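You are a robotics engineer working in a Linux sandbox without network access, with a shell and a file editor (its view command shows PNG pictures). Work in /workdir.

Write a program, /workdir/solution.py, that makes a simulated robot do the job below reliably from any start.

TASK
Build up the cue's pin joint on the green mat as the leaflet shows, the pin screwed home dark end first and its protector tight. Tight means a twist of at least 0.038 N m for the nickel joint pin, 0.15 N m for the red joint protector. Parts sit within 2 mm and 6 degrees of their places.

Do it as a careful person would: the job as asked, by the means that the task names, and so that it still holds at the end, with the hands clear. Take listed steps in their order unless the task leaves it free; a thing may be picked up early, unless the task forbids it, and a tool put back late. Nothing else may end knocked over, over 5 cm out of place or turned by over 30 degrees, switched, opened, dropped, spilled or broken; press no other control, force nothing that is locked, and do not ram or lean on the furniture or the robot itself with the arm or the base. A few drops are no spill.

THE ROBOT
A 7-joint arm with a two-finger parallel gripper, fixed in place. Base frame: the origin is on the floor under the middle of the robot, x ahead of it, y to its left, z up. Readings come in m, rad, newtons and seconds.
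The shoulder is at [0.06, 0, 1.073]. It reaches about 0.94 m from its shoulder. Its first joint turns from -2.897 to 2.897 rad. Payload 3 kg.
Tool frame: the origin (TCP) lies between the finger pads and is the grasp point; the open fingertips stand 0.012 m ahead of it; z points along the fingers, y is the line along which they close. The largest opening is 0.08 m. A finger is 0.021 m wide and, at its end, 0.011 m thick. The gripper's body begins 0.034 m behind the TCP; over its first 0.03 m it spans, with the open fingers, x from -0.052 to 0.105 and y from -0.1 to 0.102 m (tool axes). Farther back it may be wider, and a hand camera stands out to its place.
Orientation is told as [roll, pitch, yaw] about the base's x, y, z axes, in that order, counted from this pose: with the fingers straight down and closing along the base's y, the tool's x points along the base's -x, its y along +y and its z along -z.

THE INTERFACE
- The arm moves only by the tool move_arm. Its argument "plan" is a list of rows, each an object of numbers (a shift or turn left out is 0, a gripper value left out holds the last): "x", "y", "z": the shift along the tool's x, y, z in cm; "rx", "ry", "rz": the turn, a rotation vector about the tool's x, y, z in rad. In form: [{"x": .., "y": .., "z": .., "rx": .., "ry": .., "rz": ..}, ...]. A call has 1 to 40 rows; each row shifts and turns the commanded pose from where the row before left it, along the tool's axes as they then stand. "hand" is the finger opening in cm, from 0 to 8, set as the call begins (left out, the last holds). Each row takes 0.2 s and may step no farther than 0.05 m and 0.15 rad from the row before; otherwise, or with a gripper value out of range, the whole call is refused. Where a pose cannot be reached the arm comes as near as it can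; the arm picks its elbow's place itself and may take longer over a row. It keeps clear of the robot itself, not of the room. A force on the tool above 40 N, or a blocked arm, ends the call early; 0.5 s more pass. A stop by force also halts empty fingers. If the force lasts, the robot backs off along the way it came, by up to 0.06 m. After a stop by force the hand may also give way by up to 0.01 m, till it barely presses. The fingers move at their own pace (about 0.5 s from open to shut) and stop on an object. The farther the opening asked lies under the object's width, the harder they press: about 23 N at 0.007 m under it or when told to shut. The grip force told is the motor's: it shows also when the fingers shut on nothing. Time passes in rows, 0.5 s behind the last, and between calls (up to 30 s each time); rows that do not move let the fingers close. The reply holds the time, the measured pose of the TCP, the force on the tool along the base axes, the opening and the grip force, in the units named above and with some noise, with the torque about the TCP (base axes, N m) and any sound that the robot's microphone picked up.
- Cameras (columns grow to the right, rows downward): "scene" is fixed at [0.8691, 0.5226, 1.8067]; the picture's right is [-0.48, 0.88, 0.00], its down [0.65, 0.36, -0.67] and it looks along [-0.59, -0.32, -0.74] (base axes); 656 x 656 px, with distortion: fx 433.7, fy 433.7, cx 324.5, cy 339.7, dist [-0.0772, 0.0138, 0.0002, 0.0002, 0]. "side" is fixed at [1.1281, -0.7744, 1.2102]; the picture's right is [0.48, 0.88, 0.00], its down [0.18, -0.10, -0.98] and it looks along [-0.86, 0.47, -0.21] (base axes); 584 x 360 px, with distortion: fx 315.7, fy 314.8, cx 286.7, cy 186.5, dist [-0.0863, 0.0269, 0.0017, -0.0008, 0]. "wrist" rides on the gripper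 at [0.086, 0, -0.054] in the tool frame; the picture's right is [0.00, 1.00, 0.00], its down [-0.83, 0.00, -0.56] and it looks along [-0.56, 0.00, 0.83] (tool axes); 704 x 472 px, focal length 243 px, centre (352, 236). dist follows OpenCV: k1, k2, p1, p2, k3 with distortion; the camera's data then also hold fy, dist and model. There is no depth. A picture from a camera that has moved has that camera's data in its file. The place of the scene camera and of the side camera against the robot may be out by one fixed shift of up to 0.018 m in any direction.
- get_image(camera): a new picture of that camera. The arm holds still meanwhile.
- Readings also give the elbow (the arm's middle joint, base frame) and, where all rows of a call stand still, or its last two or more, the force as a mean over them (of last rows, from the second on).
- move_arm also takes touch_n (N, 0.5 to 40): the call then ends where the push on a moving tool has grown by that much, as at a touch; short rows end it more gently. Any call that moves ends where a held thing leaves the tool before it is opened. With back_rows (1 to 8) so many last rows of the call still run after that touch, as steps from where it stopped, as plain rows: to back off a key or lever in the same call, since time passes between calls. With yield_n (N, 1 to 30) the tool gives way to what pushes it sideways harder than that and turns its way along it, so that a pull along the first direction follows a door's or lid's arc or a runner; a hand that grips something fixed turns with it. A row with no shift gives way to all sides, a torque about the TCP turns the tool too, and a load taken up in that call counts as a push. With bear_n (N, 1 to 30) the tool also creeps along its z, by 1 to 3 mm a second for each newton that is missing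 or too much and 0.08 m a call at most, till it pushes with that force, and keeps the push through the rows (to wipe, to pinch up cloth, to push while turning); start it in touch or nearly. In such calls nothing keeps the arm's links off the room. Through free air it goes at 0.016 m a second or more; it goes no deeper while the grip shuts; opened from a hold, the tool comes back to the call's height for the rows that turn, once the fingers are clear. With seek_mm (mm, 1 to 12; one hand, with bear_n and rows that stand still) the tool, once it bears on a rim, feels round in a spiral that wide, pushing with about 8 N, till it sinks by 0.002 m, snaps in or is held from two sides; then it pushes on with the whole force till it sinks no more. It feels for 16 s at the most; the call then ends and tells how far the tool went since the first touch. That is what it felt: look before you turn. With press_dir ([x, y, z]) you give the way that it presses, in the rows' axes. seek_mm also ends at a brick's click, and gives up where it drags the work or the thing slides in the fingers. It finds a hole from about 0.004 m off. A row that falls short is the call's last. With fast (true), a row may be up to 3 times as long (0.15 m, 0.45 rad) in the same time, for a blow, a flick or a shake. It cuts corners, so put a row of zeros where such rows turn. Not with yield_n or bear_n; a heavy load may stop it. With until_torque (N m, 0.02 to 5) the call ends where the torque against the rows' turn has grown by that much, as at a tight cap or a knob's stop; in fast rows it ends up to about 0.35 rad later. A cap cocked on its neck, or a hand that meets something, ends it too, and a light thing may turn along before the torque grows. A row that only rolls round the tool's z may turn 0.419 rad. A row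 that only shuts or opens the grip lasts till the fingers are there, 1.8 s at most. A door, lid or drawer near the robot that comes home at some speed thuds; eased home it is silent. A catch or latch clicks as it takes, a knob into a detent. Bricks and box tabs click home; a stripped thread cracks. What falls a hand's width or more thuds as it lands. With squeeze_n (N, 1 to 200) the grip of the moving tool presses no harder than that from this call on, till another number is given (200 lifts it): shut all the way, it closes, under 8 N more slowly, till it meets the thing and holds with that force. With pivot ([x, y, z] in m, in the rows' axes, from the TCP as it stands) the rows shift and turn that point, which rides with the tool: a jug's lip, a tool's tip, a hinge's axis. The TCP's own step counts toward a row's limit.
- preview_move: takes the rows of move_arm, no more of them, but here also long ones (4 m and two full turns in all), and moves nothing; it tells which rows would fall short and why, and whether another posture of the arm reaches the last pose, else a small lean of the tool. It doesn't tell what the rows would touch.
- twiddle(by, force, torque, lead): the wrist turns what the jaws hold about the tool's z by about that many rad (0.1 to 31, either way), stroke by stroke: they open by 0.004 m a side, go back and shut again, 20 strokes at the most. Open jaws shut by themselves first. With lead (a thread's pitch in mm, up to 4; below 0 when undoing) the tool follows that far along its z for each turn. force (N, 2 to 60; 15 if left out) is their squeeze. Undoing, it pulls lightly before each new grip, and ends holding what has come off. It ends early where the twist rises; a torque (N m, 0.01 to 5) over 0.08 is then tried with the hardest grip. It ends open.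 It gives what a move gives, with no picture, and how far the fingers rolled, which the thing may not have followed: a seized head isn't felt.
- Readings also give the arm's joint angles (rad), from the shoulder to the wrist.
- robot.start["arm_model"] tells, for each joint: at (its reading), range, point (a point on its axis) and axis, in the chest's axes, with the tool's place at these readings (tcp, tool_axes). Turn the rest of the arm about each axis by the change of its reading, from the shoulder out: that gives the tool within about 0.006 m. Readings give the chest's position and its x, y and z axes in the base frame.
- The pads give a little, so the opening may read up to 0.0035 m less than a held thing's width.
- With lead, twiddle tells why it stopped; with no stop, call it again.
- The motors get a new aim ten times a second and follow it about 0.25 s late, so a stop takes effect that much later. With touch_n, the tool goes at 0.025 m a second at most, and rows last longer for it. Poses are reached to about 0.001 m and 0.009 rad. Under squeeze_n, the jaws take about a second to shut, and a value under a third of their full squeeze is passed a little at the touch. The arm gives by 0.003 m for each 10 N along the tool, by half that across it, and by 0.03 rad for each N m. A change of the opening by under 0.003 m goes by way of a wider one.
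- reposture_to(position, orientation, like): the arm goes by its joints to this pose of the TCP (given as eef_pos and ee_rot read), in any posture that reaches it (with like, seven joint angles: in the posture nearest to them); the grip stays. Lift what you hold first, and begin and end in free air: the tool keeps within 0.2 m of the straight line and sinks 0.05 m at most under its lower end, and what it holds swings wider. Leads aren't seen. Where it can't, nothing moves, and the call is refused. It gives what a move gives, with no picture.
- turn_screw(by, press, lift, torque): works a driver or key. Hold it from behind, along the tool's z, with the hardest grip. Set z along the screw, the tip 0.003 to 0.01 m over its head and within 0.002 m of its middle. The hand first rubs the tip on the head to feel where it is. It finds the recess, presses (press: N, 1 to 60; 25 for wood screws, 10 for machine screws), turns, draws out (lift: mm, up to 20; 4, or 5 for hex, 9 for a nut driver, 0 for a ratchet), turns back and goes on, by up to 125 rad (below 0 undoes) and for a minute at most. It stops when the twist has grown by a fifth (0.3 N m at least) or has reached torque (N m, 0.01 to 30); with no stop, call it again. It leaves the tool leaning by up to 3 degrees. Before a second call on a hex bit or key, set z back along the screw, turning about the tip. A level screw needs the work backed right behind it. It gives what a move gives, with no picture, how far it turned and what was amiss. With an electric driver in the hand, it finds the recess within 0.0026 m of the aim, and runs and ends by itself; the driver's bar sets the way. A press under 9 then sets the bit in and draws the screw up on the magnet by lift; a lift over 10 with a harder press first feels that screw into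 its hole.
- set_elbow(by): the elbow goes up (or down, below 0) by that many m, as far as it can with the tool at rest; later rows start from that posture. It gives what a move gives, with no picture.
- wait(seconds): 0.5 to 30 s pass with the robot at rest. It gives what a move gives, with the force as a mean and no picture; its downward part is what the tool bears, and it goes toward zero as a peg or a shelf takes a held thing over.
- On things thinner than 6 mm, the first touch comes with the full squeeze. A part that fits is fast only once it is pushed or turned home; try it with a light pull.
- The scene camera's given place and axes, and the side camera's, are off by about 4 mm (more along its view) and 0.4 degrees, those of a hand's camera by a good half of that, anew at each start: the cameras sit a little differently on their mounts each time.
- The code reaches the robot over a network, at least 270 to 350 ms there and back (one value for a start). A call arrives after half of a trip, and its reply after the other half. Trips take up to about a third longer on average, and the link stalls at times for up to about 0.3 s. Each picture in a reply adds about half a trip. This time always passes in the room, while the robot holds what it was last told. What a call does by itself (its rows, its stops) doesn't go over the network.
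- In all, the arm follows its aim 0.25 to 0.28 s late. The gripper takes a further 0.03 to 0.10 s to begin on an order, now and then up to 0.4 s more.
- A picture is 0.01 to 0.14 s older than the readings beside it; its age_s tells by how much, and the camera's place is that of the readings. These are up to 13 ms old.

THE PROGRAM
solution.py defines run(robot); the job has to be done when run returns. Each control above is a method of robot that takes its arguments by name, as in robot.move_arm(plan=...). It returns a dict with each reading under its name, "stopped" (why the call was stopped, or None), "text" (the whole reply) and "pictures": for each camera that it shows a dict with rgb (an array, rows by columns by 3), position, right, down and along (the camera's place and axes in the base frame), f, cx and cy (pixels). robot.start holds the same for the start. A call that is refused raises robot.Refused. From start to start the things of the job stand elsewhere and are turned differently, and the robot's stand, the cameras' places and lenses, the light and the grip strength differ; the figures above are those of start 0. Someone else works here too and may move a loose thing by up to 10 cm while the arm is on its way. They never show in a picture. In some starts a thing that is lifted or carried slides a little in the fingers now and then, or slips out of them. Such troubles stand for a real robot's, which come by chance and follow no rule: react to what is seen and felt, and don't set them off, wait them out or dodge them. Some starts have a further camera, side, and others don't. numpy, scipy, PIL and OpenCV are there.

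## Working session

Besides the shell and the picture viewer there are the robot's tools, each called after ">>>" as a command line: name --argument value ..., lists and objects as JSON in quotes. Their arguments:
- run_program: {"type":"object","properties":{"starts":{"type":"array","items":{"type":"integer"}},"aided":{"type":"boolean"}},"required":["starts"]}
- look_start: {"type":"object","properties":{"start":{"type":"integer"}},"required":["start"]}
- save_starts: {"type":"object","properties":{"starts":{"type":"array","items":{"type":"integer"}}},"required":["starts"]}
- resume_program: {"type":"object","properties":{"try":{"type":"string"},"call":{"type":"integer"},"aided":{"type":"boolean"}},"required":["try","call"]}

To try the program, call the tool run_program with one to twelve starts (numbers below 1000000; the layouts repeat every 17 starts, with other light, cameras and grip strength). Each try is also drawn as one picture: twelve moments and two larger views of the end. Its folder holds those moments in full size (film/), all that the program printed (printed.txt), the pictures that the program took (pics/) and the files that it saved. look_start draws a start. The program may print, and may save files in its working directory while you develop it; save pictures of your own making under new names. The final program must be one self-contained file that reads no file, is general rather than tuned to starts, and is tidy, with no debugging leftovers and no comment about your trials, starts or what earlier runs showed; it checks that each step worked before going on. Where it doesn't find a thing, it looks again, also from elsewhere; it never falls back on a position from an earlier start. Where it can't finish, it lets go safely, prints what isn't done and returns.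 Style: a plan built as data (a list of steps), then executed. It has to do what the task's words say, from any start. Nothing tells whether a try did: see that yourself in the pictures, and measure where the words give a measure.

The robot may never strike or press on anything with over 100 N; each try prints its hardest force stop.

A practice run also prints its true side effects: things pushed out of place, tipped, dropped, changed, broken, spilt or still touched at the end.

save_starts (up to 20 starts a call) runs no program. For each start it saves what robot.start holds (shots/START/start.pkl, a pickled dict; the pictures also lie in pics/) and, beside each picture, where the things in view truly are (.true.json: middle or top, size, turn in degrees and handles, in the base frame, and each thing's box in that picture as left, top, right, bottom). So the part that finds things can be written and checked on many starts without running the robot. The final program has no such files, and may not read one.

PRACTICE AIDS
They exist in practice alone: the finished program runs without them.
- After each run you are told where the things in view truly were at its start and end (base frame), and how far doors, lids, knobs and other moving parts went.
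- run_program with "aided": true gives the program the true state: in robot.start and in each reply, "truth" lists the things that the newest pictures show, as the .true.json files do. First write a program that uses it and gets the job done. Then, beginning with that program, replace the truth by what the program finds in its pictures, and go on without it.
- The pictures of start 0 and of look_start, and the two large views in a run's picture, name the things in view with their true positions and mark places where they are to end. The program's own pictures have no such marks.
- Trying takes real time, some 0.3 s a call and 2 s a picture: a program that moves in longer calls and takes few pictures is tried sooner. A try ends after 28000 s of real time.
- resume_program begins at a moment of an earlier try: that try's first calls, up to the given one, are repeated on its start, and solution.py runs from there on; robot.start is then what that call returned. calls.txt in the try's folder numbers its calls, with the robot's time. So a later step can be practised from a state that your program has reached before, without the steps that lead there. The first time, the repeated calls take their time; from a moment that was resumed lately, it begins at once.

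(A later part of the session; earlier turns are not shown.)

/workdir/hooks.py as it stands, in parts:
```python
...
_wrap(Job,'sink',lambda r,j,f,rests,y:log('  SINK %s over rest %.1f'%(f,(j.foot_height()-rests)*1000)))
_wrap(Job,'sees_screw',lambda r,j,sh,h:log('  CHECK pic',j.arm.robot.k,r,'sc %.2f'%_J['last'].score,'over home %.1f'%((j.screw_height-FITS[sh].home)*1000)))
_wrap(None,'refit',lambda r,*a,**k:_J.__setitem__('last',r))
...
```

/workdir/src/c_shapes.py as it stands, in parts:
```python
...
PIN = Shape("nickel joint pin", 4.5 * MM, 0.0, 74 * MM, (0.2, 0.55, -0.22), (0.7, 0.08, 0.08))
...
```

```bash
cd /workdir && for s in 94 95; do echo == $s; grep -h -E "ROLL|TWIDDLED|GRIPPED|REP|BACK|REGRIP|OPEN|!!|Error" runs/036_start$s/log.txt | cut -c1-300; done
```

```text
== 94
  ROLL 0.005x40 T=0.02  net 205 no stop M1 -0.01 M 0.000 yaw None
  ROLL -0.005x40 T=0.02  net -204 no stop M1 -0.01 M 0.000 yaw None
  ROLL 0.005x40 T=0.03  net 198 no stop M1 -0.01 M 0.000 yaw None
  ROLL -0.005x40 T=0.03  net -196 no stop M1 0.04 M 0.000 yaw None
  ROLL 0.005x40 T=0.04  net 196 no stop M1 -0.02 M 0.000 yaw None
  ROLL -0.005x40 T=0.04  net -196 no stop M1 -0.02 M 0.000 yaw None
  ROLL 0.005x40 T=0.05  net 198 no stop M1 0.02 M 0.000 yaw None
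  ROLL -0.005x40 T=0.05  net -196 no stop M1 0.00 M 0.000 yaw None
  ROLL 0.005x40 T=0.06  net 195 no stop M1 0.03 M 0.000 yaw None
  ROLL -0.005x40 T=0.06  net -198 no stop M1 -0.01 M 0.000 yaw None
TWIDDLED nickel joint pin 11.0
GRIPPED 11.0 M -0.018 g 28.1
 REP 0
  ROLL 0.005x40 T=0.07  net 73 in row 16: M1 -0.03 M -0.017 yaw 11.0
  ROLL 0.005x40 T=0.07  net 13 in row 4:  M1 0.06 M 0.022 yaw 11.0
  ROLL 0.010x3 T=None  net 28 no stop M1 0.11 M 0.038 yaw 11.0
  BACK 941:0.010() 948:-0.028(11.0) 949:0.008() 949:-0.007(11.0) 949:-0.008() 949:0.005(11.0) 955:-0.012() 958:0.000(11.0) 958:-0.008() 958:0.003(11.0)
  ROLL 0.010x8 T=None  net 71 no stop M1 0.04 M 0.045 yaw 11.0
  REGRIP 11.0 M -0.008
  ROLL -0.003x15 T=0.06  net -16 in row 7:  M1 -0.05 M -0.028 yaw 11.0
  ROLL -0.003x15 T=0.06  net -13 in row 6:  M1 -0.05 M -0.012 yaw 11.0
 REP 1
  ROLL 0.005x40 T=0.07  net 7 in row 3:  M1 0.04 M 0.055 yaw 11.0
  ROLL 0.005x40 T=0.07  net 26 in row 6:  M1 0.04 M 0.037 yaw 11.0
  ROLL 0.010x3 T=None  net 23 no stop M1 0.08 M 0.038 yaw 11.0
  BACK 855:0.025() 856:0.023(11.0) 857:0.030() 866:0.032(11.0) 866:0.025() 866:0.030(11.0) 866:0.023() 866:0.028(11.0) 874:-0.010() 874:-0.002(11.0)
  ROLL 0.010x8 T=None  net 74 no stop M1 0.10 M 0.042 yaw 11.0
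  REGRIP 11.0 M 0.005
  ROLL -0.003x15 T=0.06  net -7 in row 6:  M1 -0.06 M -0.030 yaw 11.0
  ROLL -0.003x15 T=0.06  net -7 in row 5:  M1 -0.01 M -0.028 yaw 11.0
 REP 2
  ROLL 0.020x40 T=0.07  net 25 in row 3:  M1 -0.02 M -0.010 yaw 11.0
  ROLL 0.020x10 T=0.07  net 21 in row 3:  M1 -0.05 M -0.030 yaw 12.0
  ROLL 0.010x3 T=None  net 28 no stop M1 0.09 M 0.037 yaw 11.0
  BACK 746:0.002() 746:-0.007(11.0) 752:-0.007() 754:-0.007(11.0) 754:0.012() 754:0.002(11.0) 754:-0.007() 762:-0.028(12.0) 764:-0.007() 764:-0.008(12.0)
  ROLL 0.010x8 T=None  net 81 no stop M1 0.01 M -0.017 yaw 11.0
  REGRIP 11.0 M -0.020
  ROLL -0.003x15 T=0.06  net -48 no stop M1 -0.05 M -0.035 yaw 13.0
  ROLL -0.003x15 T=0.06  net -44 no stop M1 -0.06 M -0.042 yaw 15.0
 REP 3
  ROLL 0.050x40 T=0.07  net 109 in row 3:  M1 0.02 M 0.032 yaw 15.0
  ROLL 0.050x4 T=0.07  net 87 in row 3:  M1 -0.01 M -0.035 yaw 12.0
  ROLL 0.010x3 T=None  net 24 no stop M1 0.06 M 0.025 yaw 11.0
  BACK 556:0.010() 556:0.007(11.0) 556:-0.010() 556:0.003(11.0) 564:-0.037() 566:-0.010(11.0) 566:0.017() 566:0.000(11.0) 572:-0.043() 575:-0.002(12.0)
  ROLL 0.010x8 T=None  net 77 no stop M1 0.07 M 0.047 yaw 11.0
  REGRIP 11.0 M -0.018
  ROLL -0.003x15 T=0.06  net -12 in row 7:  M1 -0.04 M -0.030 yaw 11.0
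  ROLL -0.003x15 T=0.06  net -38 no stop M1 -0.05 M -0.015 yaw 12.0
  ROLL 0.020x20 T=None  net 396 no stop M1 0.06 M 0.055 yaw 11.0
OPEN 11.0
TWIDDLED red joint protector -77.0
GRIPPED -77.0 M 0.008 g 28.1
 REP 0
  ROLL 0.005x40 T=0.2  net 89 in row 21: M1 0.02 M -0.002 yaw -82.0
  ROLL 0.005x40 T=0.2  net 4 in row 4:  M1 0.04 M 0.038 yaw -82.0
  ROLL 0.010x3 T=None  net 23 no stop M1 0.37 M 0.247 yaw -82.0
  BACK 934:0.197() 934:0.028(-82.0) 936:0.037() 934:0.067(-82.0) 943:0.012() 945:-0.002(-82.0) 945:0.017() 945:0.010(-82.0) 945:0.008() 953:-0.005(-81.0)
  ROLL 0.010x8 T=None  net 71 no stop M1 0.41 M 0.393 yaw -82.0
  REGRIP -82.0 M -0.015
  ROLL -0.003x15 T=0.12  net -42 no stop M1 -0.08 M -0.035 yaw -80.0
  ROLL -0.003x15 T=0.12  net -43 no stop M1 -0.08 M -0.057 yaw -77.0
 REP 1
  ROLL 0.005x40 T=0.2  net 83 in row 20: M1 0.04 M 0.048 yaw -82.0
  ROLL 0.005x40 T=0.2  net 3 in row 4:  M1 -0.02 M 0.040 yaw -82.0
  ROLL 0.010x3 T=None  net 17 no stop M1 0.40 M 0.333 yaw -82.0
  BACK 845:0.097() 847:0.058(-82.0) 847:0.055() 847:0.070(-82.0) 854:0.052() 854:0.038(-82.0) 854:0.040() 854:0.047(-82.0) 862:0.013() 864:0.008(-82.0)
  ROLL 0.010x8 T=None  net 68 no stop M1 0.37 M 0.347 yaw -82.0
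  REGRIP -82.0 M 0.003
  ROLL -0.003x15 T=0.12  net -39 no stop M1 -0.06 M -0.037 yaw -80.0
  ROLL -0.003x15 T=0.12  net -43 no stop M1 -0.05 M -0.050 yaw -77.0
 REP 2
  ROLL 0.020x40 T=0.2  net 90 in row 7:  M1 -0.05 M -0.002 yaw -82.0
  ROLL 0.020x10 T=0.2  net 5 in row 3:  M1 -0.01 M 0.000 yaw -82.0
  ROLL 0.010x3 T=None  net 18 no stop M1 0.37 M 0.327 yaw -82.0
  BACK 751:0.265() 749:0.220(-82.0) 751:0.048() 751:0.040(-82.0) 751:0.042() 751:0.040(-82.0) 757:-0.025() 757:-0.020(-82.0) 757:-0.017() 757:0.003(-82.0)
  ROLL 0.010x8 T=None  net 65 no stop M1 0.32 M 0.260 yaw -82.0
  REGRIP -82.0 M 0.215
  ROLL -0.003x15 T=0.12  net -40 no stop M1 -0.04 M -0.040 yaw -80.0
  ROLL -0.003x15 T=0.12  net -40 no stop M1 -0.05 M -0.060 yaw -78.0
 REP 3
  ROLL 0.050x40 T=0.2  net 113 in row 4:  M1 -0.03 M -0.057 yaw -80.0
  ROLL 0.050x4 T=0.2  net 53 in row 3:  M1 -0.02 M -0.040 yaw -80.0
  ROLL 0.010x3 T=None  net 33 no stop M1 0.04 M 0.003 yaw -81.0
  BACK 569:0.000() 569:-0.007(-81.0) 578:-0.058() 578:-0.078(-81.0) 578:-0.057() 578:-0.060(-80.0) 584:-0.063() 584:-0.058(-79.0) 584:-0.042() 586:-0.040(-79.0)
  ROLL 0.010x8 T=None  net 61 no stop M1 0.24 M 0.223 yaw -82.0
  REGRIP -82.0 M -0.010
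  ROLL -0.003x15 T=0.12  net -40 no stop M1 -0.06 M -0.075 yaw -79.0
  ROLL -0.003x15 T=0.12  net -50 no stop M1 -0.07 M -0.067 yaw -77.0
  ROLL 0.020x20 T=None  net 392 no stop M1 0.21 M 0.145 yaw -82.0
OPEN -82.0
!! The pin joint is built.
== 95
  ROLL 0.005x40 T=0.02  net 196 no stop M1 -0.01 M 0.000 yaw None
  ROLL -0.005x40 T=0.02  net -201 no stop M1 0.00 M 0.000 yaw None
  ROLL 0.005x40 T=0.03  net 200 no stop M1 0.00 M 0.000 yaw None
  ROLL -0.005x40 T=0.03  net -194 no stop M1 -0.04 M 0.000 yaw None
  ROLL 0.005x40 T=0.04  net 196 no stop M1 0.02 M 0.000 yaw None
  ROLL -0.005x40 T=0.04  net -194 no stop M1 0.00 M 0.000 yaw None
  ROLL 0.005x40 T=0.05  net 194 no stop M1 0.01 M 0.000 yaw None
  ROLL -0.005x40 T=0.05  net -201 no stop M1 0.00 M 0.000 yaw None
  ROLL 0.005x40 T=0.06  net 200 no stop M1 0.00 M 0.000 yaw None
  ROLL -0.005x40 T=0.06  net -196 no stop M1 0.00 M 0.000 yaw None
TWIDDLED nickel joint pin 11.0
GRIPPED 11.0 M 0.027 g 39.3
 REP 0
  ROLL 0.005x40 T=0.07  net 63 in row 14: M1 0.02 M 0.033 yaw 7.0
  ROLL 0.005x40 T=0.07  net 5 in row 4:  M1 0.02 M 0.012 yaw 7.0
  ROLL 0.010x3 T=None  net 22 no stop M1 0.11 M 0.062 yaw 7.0
  BACK 753:0.023() 753:0.027(7.0) 753:0.020() 761:-0.030(8.0) 763:-0.003() 763:0.027(8.0) 763:0.020() 763:0.030(8.0) 769:-0.010() 771:-0.000(8.0)
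  ROLL 0.010x8 T=None  net 78 no stop M1 0.13 M 0.037 yaw 7.0
  REGRIP 7.0 M 0.005
  ROLL -0.003x15 T=0.06  net -8 in row 4:  M1 -0.04 M -0.030 yaw 8.0
  ROLL -0.003x15 T=0.06  net -42 no stop M1 -0.05 M -0.025 yaw 10.0
 REP 1
  ROLL 0.005x40 T=0.07  net 52 in row 11: M1 0.03 M 0.008 yaw 7.0
  ROLL 0.005x40 T=0.07  net 4 in row 3:  M1 0.10 M 0.048 yaw 7.0
  ROLL 0.010x3 T=None  net 21 no stop M1 0.01 M 0.013 yaw 7.0
  BACK 664:0.005() 664:-0.025(7.0) 664:-0.015() 664:-0.005(7.0) 669:-0.020() 671:-0.018(8.0) 671:-0.003() 671:0.005(8.0) 677:-0.028() 678:-0.017(8.0)
  ROLL 0.010x8 T=None  net 73 no stop M1 0.01 M 0.013 yaw 7.0
  REGRIP 7.0 M -0.017
  ROLL -0.003x15 T=0.06  net -43 no stop M1 -0.06 M -0.028 yaw 10.0
  ROLL -0.003x15 T=0.06  net -42 no stop M1 -0.06 M -0.032 yaw 12.0
 REP 2
  ROLL 0.020x40 T=0.07  net 37 in row 3:  M1 0.00 M -0.013 yaw 10.0
  ROLL 0.020x10 T=0.07  net 43 in row 4:  M1 -0.07 M -0.050 yaw 8.0
  ROLL 0.010x3 T=None  net 27 no stop M1 0.07 M 0.078 yaw 7.0
  BACK 579:0.100() 581:-0.003(7.0) 579:-0.013() 587:-0.037(8.0) 589:-0.017() 589:-0.017(8.0) 589:-0.030() 594:-0.053(8.0) 594:-0.012() 594:-0.018(8.0)
  ROLL 0.010x8 T=None  net 73 no stop M1 0.10 M 0.052 yaw 7.0
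  REGRIP 7.0 M 0.008
  ROLL -0.003x15 T=0.06  net -8 in row 4:  M1 -0.06 M -0.055 yaw 8.0
  ROLL -0.003x15 T=0.06  net -43 no stop M1 -0.07 M -0.020 yaw 10.0
 REP 3
  ROLL 0.050x40 T=0.07  net 54 in row 3:  M1 -0.04 M -0.032 yaw 10.0
  ROLL 0.050x4 T=0.07  net 49 in row 3:  M1 -0.01 M 0.027 yaw 10.0
  ROLL 0.010x3 T=None  net 29 no stop M1 0.04 M 0.038 yaw 9.0
  BACK 437:0.020() 437:0.013(9.0) 443:-0.032() 445:0.013(9.0) 445:-0.002() 445:0.030(9.0) 445:0.023() 451:-0.030(9.0) 452:0.003() 454:0.017(9.0)
  ROLL 0.010x8 T=None  net 75 no stop M1 0.11 M 0.090 yaw 7.0
  REGRIP 7.0 M 0.025
  ROLL -0.003x15 T=0.06  net -8 in row 4:  M1 -0.07 M -0.033 yaw 8.0
  ROLL -0.003x15 T=0.06  net -10 in row 5:  M1 -0.04 M -0.020 yaw 8.0
  ROLL 0.020x20 T=None  net 396 no stop M1 0.11 M 0.078 yaw 7.0
OPEN 7.0
TWIDDLED red joint protector -120.0
GRIPPED -120.0 M 0.018 g 39.0
 REP 0
  ROLL 0.005x40 T=0.2  net 91 in row 21: M1 0.05 M 0.038 yaw -125.0
  ROLL 0.005x40 T=0.2  net 2 in row 4:  M1 0.05 M 0.037 yaw -125.0
  ROLL 0.010x3 T=None  net 15 no stop M1 0.50 M 0.300 yaw -125.0
  BACK 730:0.210() 730:0.212(-125.0) 731:0.033() 731:0.028(-125.0) 731:0.033() 731:0.028(-125.0) 739:-0.028() 739:-0.035(-125.0) 739:-0.022() 739:-0.013(-125.0)
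  ROLL 0.010x8 T=None  net 62 no stop M1 0.48 M 0.345 yaw -126.0
  REGRIP -125.0 M -0.040
  ROLL -0.003x15 T=0.12  net -41 no stop M1 -0.07 M -0.030 yaw -123.0
  ROLL -0.003x15 T=0.12  net -41 no stop M1 -0.03 M -0.032 yaw -120.0
 REP 1
  ROLL 0.005x40 T=0.2  net 90 in row 22: M1 0.08 M 0.058 yaw -125.0
  ROLL 0.005x40 T=0.2  net 4 in row 4:  M1 0.02 M 0.047 yaw -125.0
  ROLL 0.010x3 T=None  net 18 no stop M1 0.42 M 0.252 yaw -125.0
  BACK 634:0.195() 634:0.195(-125.0) 634:0.028() 634:0.062(-125.0) 634:0.062() 634:0.052(-125.0) 642:-0.020() 642:-0.028(-125.0) 642:-0.012() 642:-0.023(-125.0)
  ROLL 0.010x8 T=None  net 57 no stop M1 0.47 M 0.330 yaw -125.0
  REGRIP -125.0 M 0.018
  ROLL -0.003x15 T=0.12  net -39 no stop M1 -0.01 M -0.048 yaw -123.0
  ROLL -0.003x15 T=0.12  net -40 no stop M1 -0.10 M -0.058 yaw -121.0
 REP 2
  ROLL 0.020x40 T=0.2  net 83 in row 7:  M1 0.05 M 0.013 yaw -125.0
  ROLL 0.020x10 T=0.2  net 11 in row 3:  M1 0.02 M -0.052 yaw -125.0
  ROLL 0.010x3 T=None  net 10 no stop M1 0.49 M 0.305 yaw -125.0
  BACK 532:0.162() 532:0.037(-125.0) 532:0.030() 532:0.042(-125.0) 532:0.055() 542:-0.037(-125.0) 543:-0.022() 543:-0.037(-125.0) 543:-0.010() 543:-0.027(-125.0)
  ROLL 0.010x8 T=None  net 62 no stop M1 0.51 M 0.160 yaw -125.0
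  REGRIP -125.0 M 0.033
  ROLL -0.003x15 T=0.12  net -39 no stop M1 -0.02 M 0.003 yaw -124.0
  ROLL -0.003x15 T=0.12  net -49 no stop M1 -0.07 M 0.047 yaw -122.0
 REP 3
  ROLL 0.050x40 T=0.2  net 58 in row 3:  M1 -0.01 M 0.010 yaw -123.0
  ROLL 0.050x4 T=0.2  net 58 in row 3:  M1 0.01 M 0.013 yaw -124.0
  ROLL 0.010x3 T=None  net 21 no stop M1 0.23 M 0.222 yaw -125.0
  BACK 423:0.167() 423:0.130(-125.0) 424:0.030() 424:0.033(-125.0) 424:0.030() 427:0.010(-125.0) 425:0.015() 425:0.017(-125.0) 434:-0.052() 434:-0.030(-125.0)
  ROLL 0.010x8 T=None  net 70 no stop M1 0.23 M 0.095 yaw -125.0
  REGRIP -125.0 M 0.018
  ROLL -0.003x15 T=0.12  net -45 no stop M1 -0.05 M -0.038 yaw -123.0
  ROLL -0.003x15 T=0.12  net -42 no stop M1 -0.06 M -0.068 yaw -120.0
  ROLL 0.020x20 T=None  net 384 no stop M1 0.61 M 0.508 yaw -126.0
OPEN -125.0
!! The pin joint is built.
```

```bash
cd /workdir
for d in runs/031_start* runs/033_start* runs/034_start*; do echo -n "$d: "; grep -h -E "CHECK|STEP (put in the pin|put on the protector)" $d/log.txt | sed -E 's/STEP put in.*/| PIN/; s/STEP put on the prot.*/| PROT/; s/ *CHECK pic [0-9]+ //; s/over home //; s/True sc //' | tr '\n' ',' ; echo; done; cat src/c_shapes.py src/e_parts.py
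```

```text
runs/031_start85: | PIN,0.43 9.5,0.47 0.1,0.48 0.4,| PROT,| PROT,0.72 8.7,0.76 -1.5,0.71 -2.2,
runs/031_start86: | PIN,0.44 10.5,0.47 0.7,0.48 -1.7,| PROT,0.66 8.0,0.72 -2.2,0.70 -1.1,
runs/031_start87: | PIN,0.46 8.2,0.45 -1.6,0.46 -0.3,| PROT,0.69 8.1,0.69 -1.3,0.68 -1.7,
runs/031_start88: | PIN,0.43 10.2,0.43 -1.8,0.44 -0.8,| PROT,0.69 8.0,0.71 -1.4,0.68 -1.6,
runs/031_start89: | PIN,0.48 9.5,0.47 -2.5,0.47 -3.2,| PROT,0.71 8.1,0.75 -3.7,0.73 -2.3,
runs/031_start90: | PIN,0.49 8.9,0.51 0.8,0.51 1.0,| PROT,0.75 8.9,0.72 -1.0,0.76 -2.0,
runs/031_start91: | PIN,0.46 6.9,0.50 -0.3,0.50 -1.0,| PROT,| PROT,False sc 0.19 -3.0,0.76 7.1,0.76 -1.9,0.75 -2.0,
runs/031_start92: | PIN,0.50 9.4,0.52 0.7,0.52 0.7,| PROT,0.79 7.6,0.79 -1.2,0.78 -1.4,
runs/031_start93: | PIN,0.50 8.2,0.54 -1.4,0.52 -0.5,| PROT,| PROT,False sc 0.20 -2.4,0.76 8.0,0.78 -2.5,0.79 -2.1,
runs/033_start100: | PIN,0.44 9.3,0.45 -1.5,0.44 -1.8,| PROT,| PROT,False sc 0.18 -2.4,0.71 7.5,0.72 -2.8,0.70 -1.8,
runs/033_start101: | PIN,0.45 8.5,0.45 -0.5,0.45 -2.0,| PROT,0.67 8.3,0.69 -1.7,0.69 -2.3,
runs/033_start94: | PIN,0.49 9.3,0.50 -1.4,0.49 -1.7,| PROT,0.73 8.2,0.74 -1.6,0.78 -2.0,
runs/033_start95: | PIN,0.49 7.7,0.50 0.9,0.49 0.6,| PROT,0.74 7.8,0.77 -2.7,0.76 -2.8,
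runs/033_start96: | PIN,0.42 8.7,0.44 -2.3,0.41 -2.9,| PROT,0.73 7.6,0.69 -2.0,0.70 -2.6,
runs/033_start97: | PIN,0.46 4.4,0.48 -0.4,0.48 -0.3,| PROT,0.76 7.7,0.77 -2.7,0.78 -2.9,
runs/033_start98: | PIN,0.54 9.7,0.54 -0.2,0.54 0.4,| PROT,0.80 8.0,0.79 -1.8,0.80 -1.8,
runs/033_start99: | PIN,0.45 10.5,0.47 -0.9,0.47 0.4,| PROT,0.72 7.3,0.72 -2.4,0.73 -3.2,
runs/034_start94: | PIN,0.51 10.6,0.47 8.4,0.48 0.8,0.46 1.5,0.47 -0.9,0.45 3.5,0.48 1.8,| PROT,0.75 8.3,0.77 -2.5,0.70 -0.3,0.75 -2.4,0.74 -2.0,
runs/034_start95: | PIN,0.49 13.0,0.47 -1.9,0.48 -1.9,0.46 -0.2,0.50 -3.3,| PROT,0.74 7.1,0.68 -2.3,0.74 -3.1,0.73 -2.9,0.72 -1.6,
# --------------------------------------------------------------------------
# Round things
# --------------------------------------------------------------------------

@dataclass(frozen=True)
class Shape:
    """A tube, or a rod where the bore is 0, with its tone against the mat's and the spread of it."""
    name: str
    radius: float
    bore: float
    length: float
    tone: tuple = ()
    spread: tuple = ()

    @property
    def thin(self):
        return self.length < self.radius


BLACK = Shape("black joint ring", 11.2 * MM, 8.4 * MM, 4 * MM, (-0.3, 0.48, -0.24), (0.45, 0.12, 0.08))
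PURPLE = Shape("purple stitch ring", 11.3 * MM, 8.3 * MM, 6 * MM, (0.2, 0.69, -0.34), (0.7, 0.10, 0.07))
BRASS = Shape("brass joint ring", 11.3 * MM, 8.3 * MM, 4 * MM, (0.5, 0.57, -0.03), (0.7, 0.06, 0.09))
COLLAR = Shape("cream joint collar", 11.4 * MM, 8.1 * MM, 16 * MM, (0.65, 0.55, -0.22), (0.45, 0.06, 0.06))
PIN = Shape("nickel joint pin", 4.5 * MM, 0.0, 74 * MM, (0.2, 0.55, -0.22), (0.7, 0.08, 0.08))
PROTECTOR = Shape("red joint protector", 10.9 * MM, 0.0, 48 * MM, (-0.4, 1.35, -0.12), (0.9, 0.25, 0.2))
TENON = Shape("tenon", 7.8 * MM, 4.8 * MM, 30 * MM)
SHAFT = Shape("shaft", 11 * MM, 0.0, 24.7 * MM)
PEG = Shape("peg", 10 * MM, 0.0, 2 * 21 * MM)
HOLDER = Shape("pin holder", 10 * MM, 0.0, 2 * 30 * MM)
WOOD = Shape("wood", 0.0, 0.0, 0.0, (0.4, 0.73, 0.0), (0.5, 0.08, 0.09))
SCREWED = PIN, PROTECTOR

# What the hand camera makes out of a part in the fingers, from its foot up.
CLOSE_UP = {ring: replace(ring, radius=10.9 * MM, bore=8.85 * MM) for ring in (BLACK, PURPLE, BRASS)}
CLOSE_UP[COLLAR] = replace(COLLAR, radius=10.95 * MM, bore=8.6 * MM)
CLOSE_UP[PIN] = Shape("pin's dark end", 3.9 * MM, 0.0, 22 * MM, (-0.7, 0.65, -0.18), (0.45, 0.2, 0.15))
CLOSE_UP[PROTECTOR] = replace(PROTECTOR, radius=10.4 * MM, length=30 * MM)


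@dataclass
class Thing:
    """A shape somewhere. Where its ends differ, the axis points to the one that goes on top."""
    shape: Shape
    centre: np.ndarray
    axis: np.ndarray
    score: float = 0.0

    @property
    def foot(self):
        return self.centre - self.axis * self.shape.length / 2

    @property
    def lying(self):
        return tilt_of(self.axis) > 1.0

    def contains(self, point):
        """Whether a point lies well within the outer wall."""
        core = max(0.0, self.shape.length / 2 - 6 * MM)
        nearest = self.centre + self.axis * np.clip((point - self.centre) @ self.axis, -core, core)
        return np.linalg.norm(point - nearest) < 9 * MM

    def reshaped(self, shape):
        """Another shape on the same foot."""
        return replace(self, shape=shape, centre=self.foot + self.axis * shape.length / 2)

    def out_of(self, frame):
        return replace(self, centre=frame.to_world(self.centre), axis=frame.axes @ self.axis)

    def within(self, frame):
        return self.out_of(frame.inverse())

    def skin(self, spacing=4 * MM):
        """Points on the outer wall."""
        radius, length = self.shape.radius, self.shape.length
        angles = np.linspace(0, 2 * np.pi, int(2 * np.pi * radius / spacing) + 1, endpoint=False)
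        first, second = across(self.axis)
        rim = radius * (np.outer(np.cos(angles), first) + np.outer(np.sin(angles), second))
        levels = np.linspace(-length / 2, length / 2, int(length / spacing) + 2)
        return (self.centre + rim + levels[:, None, None] * self.axis).reshape(-1, 3)


def facing(centres, axes, eye):
    """For each tube: its axis and its radius toward the eye, a third direction, the eye's offsets."""
    ray = eye - centres
    height = np.sum(ray * axes, -1, keepdims=True)
    toward = ray - height * axes + 1e-7
    axes = axes * np.where(height < 0, -1.0, 1.0)
    distance = np.linalg.norm(toward, axis=-1, keepdims=True)
    toward = toward / distance
    return axes[:, None], toward[:, None], np.cross(axes, toward)[:, None], np.abs(height), distance


def tube_edges(shape, centres, axes, eye):
    """Rims and outlines of tubes as seen from the eye; a hidden point gets no step."""
    up, toward, side, height, distance = facing(centres, axes, eye)
    half, count = shape.length / 2, 20
    angles = (np.arange(count) + 0.5) * 2 * np.pi / count
    cos, sin = np.cos(angles), np.sin(angles)
    outward = cos[:, None] * toward + sin[:, None] * side
    around = (cos[:, None] * side - sin[:, None] * toward) * 2 * np.pi / count
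    front = cos > shape.radius / distance
    face = (height > half) & (cos > -2)
    rims = [(shape.radius, half, front | face), (shape.radius, -half, front)]
    if shape.bore:
        slant = distance / np.maximum(height, 1e-4)
        rims += [(shape.bore, half, face), (shape.bore, -half, cos < -slant * half / shape.bore)]
    points = [centres[:, None] + level * up + radius * outward for radius, level, _ in rims]
    steps = [radius * around * seen[..., None] for radius, _, seen in rims]
    count = int(shape.length / (4 * MM)) + 1
    levels = ((np.arange(count) + 0.5) / count - 0.5)[:, None] * shape.length
    graze = np.minimum(shape.radius / distance, 1.0)[..., None]
    for way in (-1, 1):
        flank = shape.radius * (graze * toward + way * np.sqrt(1 - graze ** 2) * side)
        points.append(centres[:, None] + flank + levels * up)
        steps.append(np.repeat(up * shape.length / count, count, 1))
    return np.concatenate(points, 1), np.concatenate(steps, 1)


def tube_region(shape, centres, axes, eye):
    """Points that must show the tubes' own colour, and points just outside their outline."""
    up, toward, side, _, _ = facing(centres, axes, eye)
    angles = (np.arange(16) + 0.5) * np.pi / 8
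    cos, sin = np.cos(angles)[:, None], np.sin(angles)[:, None]
    outward = cos * toward + sin * side
    half = shape.length / 2
    scatter = np.sin(np.arange(16) * 2.4)[:, None]
    wall = (shape.radius + shape.bore) / 2
    body = wall * outward + up * (half - 1 * MM) * (scatter if half > 5 * MM else 1.0)
    halo = (shape.radius + 3 * MM) * outward - np.sign(cos) * (half + 2 * MM) * up
    if half > 5 * MM:
        halo = np.concatenate([halo, (shape.radius + 3 * MM) * np.sign(sin) * side + scatter * half * up], 1)
    return centres[:, None] + body, centres[:, None] + halo


def varied(thing, changes):
    """Centres and axes of a thing shifted (x, y, z) and tipped (two ways) by each change."""
    first, second = across(thing.axis)
    axes = thing.axis + changes[:, 3:4] * first + changes[:, 4:5] * second
    return thing.centre + changes[:, :3], unit(axes)


# --------------------------------------------------------------------------
# Finding the parts
# --------------------------------------------------------------------------

FOUND_SCORE, SURE_SCORE = 0.38, 0.44


def colour_score(views, colour, shape, centres, axes):
    """How well tubes of a shape show the colour of a (possibly other) shape."""
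    return np.maximum(0, contrast(views, lambda view: view.like(colour),
                                  lambda view: tube_region(shape, centres, axes, view.camera.origin)))


def match_score(views, shape, centres, axes, blur=0):
    """How well tubes suit the views, in outline and in colour."""
    shown = edge_score(views, lambda view: tube_edges(shape, centres, axes, view.camera.origin), blur)
    return shown + 0.2 * np.sqrt(colour_score(views, shape, shape, centres, axes))


def scored(views, shape, centre, axis):
    """A thing with its match score, lowered for a ring of another ring's colour or a pin with no dark end."""
    pose = shape, centre[None], axis[None]
    thing = Thing(shape, centre, axis, match_score(views, *pose)[0])
    if shape.thin:
        own, *rivals = (colour_score(views, colour, *pose)[0] for colour in (shape, BLACK, PURPLE, BRASS))
        thing.score -= 0.25 * (max(own, *rivals) - own) / (max(own, *rivals) + 0.02)
    elif shape is PIN and thing.lying:
        thing.score -= 0.4 * np.clip(0.7 - max(footness(views, thing, way) for way in (axis, -axis)), 0, 0.7)
    return thing


def refit(views, thing, spread, blurs=(1.0, 0)):
    """The thing at its best match nearby; spread is that of x, y, z and the two ways of tipping."""
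    change, spread = np.zeros(5), np.maximum(spread, 1e-9)
    for stage, blur in enumerate(blurs):
        def score(changes):
            return (match_score(views, thing.shape, *varied(thing, changes), blur)
                    - 0.003 * np.sum((changes / spread) ** 2, -1))
        change, _ = search(score, change, spread * 0.4 ** stage, rounds=7, count=96)
    centres, axes = varied(thing, change[None])
    return scored(views, thing.shape, centres[0], axes[0])


def brightness(views, points, percentiles):
    """Percentiles of the brightness of points wherever they are seen."""
    readings = [view.read(view.tone, points) for view in views]
    values = [tone[0] for tones_read, seen in readings for tone in tones_read[seen]]
    return np.percentile(values or [np.nan], percentiles)


def footness(views, thing, way):
    """How much one end looks like the foot: the pin's is dark up to a bright band, the protector's shows a bore."""
    end = thing.centre + way * thing.shape.length / 2
    if thing.shape is PIN:
        tip, band = (brightness(views, end - np.outer(np.linspace(*span, 7) * MM, way), 50)
                     for span in ((4, 17), (25, 34)))
        return np.nan_to_num(band - tip)
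    grid = np.mgrid[-3:4, -3:4].reshape(2, -1).T
    face = end + MM * grid[np.hypot(*grid.T) < 4] @ np.array(across(way))
    dark, light = brightness([view for view in views if unit(view.camera.origin - end) @ way > 0.2], face, (10, 75))
    return np.nan_to_num(light - dark, nan=0.125)


def foot_first(views, thing):
    """The thing with its axis pointing away from the end that is, or must be, below."""
    if thing.lying and thing.shape in SCREWED:
        turned = footness(views, thing, thing.axis) > footness(views, thing, -thing.axis)
    else:
        turned = thing.axis[2] < 0
    return replace(thing, axis=-thing.axis) if turned else thing


def held_from_above(view, thing):
    """An upright part in the fingers, placed by its foot. It has slid up or down only if that fits clearly better."""
    foot = thing.reshaped(CLOSE_UP[thing.shape])
    kept, slid = (refit([view], foot, [2.5 * MM, 2.5 * MM, depth, 0, 0], blurs=(1.5, 0.7, 0)) for depth in (0, 3 * MM))
    return (slid if slid.score > kept.score + 0.05 else kept).reshaped(thing.shape)


def held_from_side(view, thing):
    """An upright part in the fingers, moved only by a clear shift across the line of sight."""
    shift = refit([view], thing, [1.5 * MM] * 3 + [0, 0], blurs=(1.5, 0.7, 0)).centre - thing.centre
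    ray = unit(thing.centre - view.camera.origin)
    shift -= ray * (ray @ shift)
    return replace(thing, centre=thing.centre + shift * (np.linalg.norm(shift) > 2.5 * MM))


def ring_response(views, points, step):
    """For a level grid of points: how clearly a circle of the rings' size shows about each."""
    x, y = step * np.mgrid[-10:11, -10:11][::-1]
    radius = np.hypot(x, y) + 1e-9
    band = np.exp(-0.5 * ((radius - BRASS.radius + 1 * MM) / (1.5 * MM)) ** 2) / radius ** 2
    kernels = band * (x * x - y * y), band * 2 * x * y
    total = 0.0
    for view in views:
        tone, seen = view.read(view.tone, points)
        xx, yy, xy = np.moveaxis(grain(tone) * seen[..., None], -1, 0)
        total = total + cv2.filter2D(xx - yy, -1, kernels[0]) + cv2.filter2D(2 * xy, -1, kernels[1])
    return total / len(views) / np.sum(band * radius ** 2)


class Bench:
    """What is known of the work place: the station, the parts board, the leaflet and the loose parts."""

    STEP = 1.5 * MM
    GRID = np.stack(np.meshgrid(np.arange(-0.30, 0.30, STEP), np.arange(-0.27, 0.12, STEP), [0.0]), -1)[:, :, 0]

    def __init__(self, station, board, leaflet):
        self.station, self.board, self.leaflet = station, board, leaflet
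        self.parts = {}

    def others(self, shape):
        return [thing for thing in self.parts.values() if thing.shape is not shape]

    def floor(self, points):
        """Height of the surface under points."""
        on_board = BOARD.covers(self.board.to_local(points))
        on_clamp = CLAMP.covers(self.station.to_local(points))
        return self.station.origin[2] + BOARD.height * on_board + CLAMP.height * on_clamp

    def grounded(self, shape, centres, axes):
        """Centres raised or lowered until the tubes' undersides touch the surface."""
        downhill = unit(axes * axes[..., 2:] - UP) * (np.abs(axes[..., 2:]) < 0.999)
        undersides = [centres + shape.radius * downhill + share * shape.length * axes
                      for share in np.linspace(-0.5, 0.5, 2 + int(shape.length / (10 * MM)))]
        return centres + UP * np.max([self.floor(points) - points[..., 2] for points in undersides], 0)[..., None]

    def rating(self, thing):
        """A thing's score, less something for a pose in which it would hardly rest."""
        tilt = tilt_of(thing.axis)
        gap = abs(thing.centre - self.grounded(thing.shape, thing.centre, thing.axis))[2]
        propped = BOARD.covers(self.board.to_local(thing.centre), 15 * MM) or any(
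            np.linalg.norm(thing.centre - other.centre) < 26 * MM for other in self.others(thing.shape))
        if thing.lying:
            doubt = 0.2 if thing.shape.thin else 0.0 if tilt > 1.56 else 0.03
        else:
            doubt = 0.0 if tilt < 0.01 else 0.03 if propped else 0.2
        return thing.score - doubt - 20 * max(0.0, gap - 3 * MM)

    def settle(self, views, thing):
        """Fit a thing freely, and again as standing or lying level if it nearly does."""
        if thing.shape is PIN and not thing.lying:
            return refit(views, thing, [1.5 * MM, 1.5 * MM, 0, 0, 0])
        fits = [refit(views, thing, [2.5 * MM, 2.5 * MM, 2 * MM, 0.15, 0.15])]
        centre, tilt = fits[0].centre, tilt_of(fits[0].axis)
        if not 0.3 < tilt < 1.3:
            axis = unit(fits[0].axis * [1, 1, 0]) if tilt > 1 else UP
            level = Thing(thing.shape, self.grounded(thing.shape, centre, axis), axis)
            level = refit(views, level, [2 * MM, 2 * MM, 1 * MM, 0.08 * (tilt > 1), 0])
            level = replace(level, centre=self.grounded(thing.shape, level.centre, level.axis))
            fits = [level] + fits * (0.1 < tilt < 1.5)
        return max(fits, key=self.rating)

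    def peaks(self, response, count):
        """The places on the bench where a response on the grid is highest."""
        places = []
        for _ in range(count):
            place = self.GRID[np.unravel_index(np.argmax(response), response.shape)]
            places.append(self.station.to_world(place))
            response = np.where(np.linalg.norm(self.GRID - place, axis=-1) < 0.018, -np.inf, response)
        return places

    def coloured_places(self, views, shape, heights, count):
        """Places about the mat where, at one of some heights in mm, the shape's colour gathers in all the views."""
        distance = self.STEP * np.hypot(*np.mgrid[-13:14, -13:14])
        inside = (distance < shape.radius + 1 * MM) & (distance > shape.bore - 3 * MM)
        outside = distance > shape.radius + 5 * MM
        responses = []
        for height in heights:
            points = self.station.to_world(self.GRID + height * MM * UP)
            values, seen = np.array([view.read(view.like(shape), points) for view in views]).swapaxes(0, 1)
            agreed = (np.sum(np.sqrt(values) * seen, 0) / (seen.sum(0) + 0.5)) ** 2
            within, around = (cv2.filter2D(agreed, -1, mask / mask.sum()) for mask in (inside, outside))
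            responses.append((within - around) / (around + 0.03))
        return self.peaks(np.max(responses, 0), count)

    def round_places(self, views, count):
        """Places about the mat where something round and flat lies, whatever its colour."""
        points = self.station.to_world(self.GRID)
        points[..., 2] = self.floor(points) + 3 * MM
        return self.peaks(ring_response(views, points, self.STEP), count)

    def likely_pose(self, views, shape, place, tilts):
        """The best pose of a shape near a place, at one of the given tilts."""
        count, step, reach = (1, 1.5, 6) if max(tilts) == 0 else (8, 3, 6) if max(tilts) < 1 else (15, 3, 6)
        slides = [0.0]
        if shape is PIN and count > 1:
            count, reach, slides = 40, 0, np.linspace(-0.4, 0.4, 9) * PIN.length
        shifts = np.mgrid[-reach:reach + 0.1:step, -reach:reach + 0.1:step, 0:1].reshape(3, -1).T * MM
        axes = [np.cos(tilt) * UP + np.sin(tilt) * heading(self.board.yaw + 2 * np.pi * k / count)
                for tilt in tilts for k in range(count)]
        poses = np.array([(place + shift + slide * axis, axis) for axis, shift, slide in product(axes, shifts, slides)])
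        centres, axes = self.grounded(shape, poses[:, 0], poses[:, 1]), poses[:, 1]
        best = np.argmax(match_score(views, shape, centres, axes, blur=0.6 if reach else 1.5))
        return scored(views, shape, centres[best], axes[best])

    def candidates(self, views, shape, round_places):
        """Matches for a shape that are none of the other known parts, the best first."""
        def ranked(things):
            sure = [other for other in self.others(shape) if other.score > SURE_SCORE]
            free = [thing for thing in things if not any(other.contains(thing.centre) for other in sure)]
            return sorted(free, key=self.rating, reverse=True)

        if shape is PIN:
            holder = self.board.to_world([HOLDER_PLACE, 0, BOARD.height + PIN.length / 2])
            standing = self.settle(views, Thing(PIN, holder, UP))
            if standing.score > FOUND_SCORE:
                return [standing]
            ways = [[np.pi / 2], [1.1, 1.25, 1.4]]
        else:
            ways = [[0.0], [0.5, 0.8]] + [[np.pi / 2]] * (not shape.thin)
        tries = list(product(self.coloured_places(views, shape, (4, 9, 14, 20), 6), ways))
        upright = round_places if shape.thin else self.coloured_places(views, shape, (35, 50, 65, 80), 2)
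        tries += [(place, [0.0]) for place in upright]
        poses = [self.likely_pose(views, shape, place, tilts) for place, tilts in tries]
        return ranked(self.settle(views, pose) for pose in ranked(poses)[:4])
```

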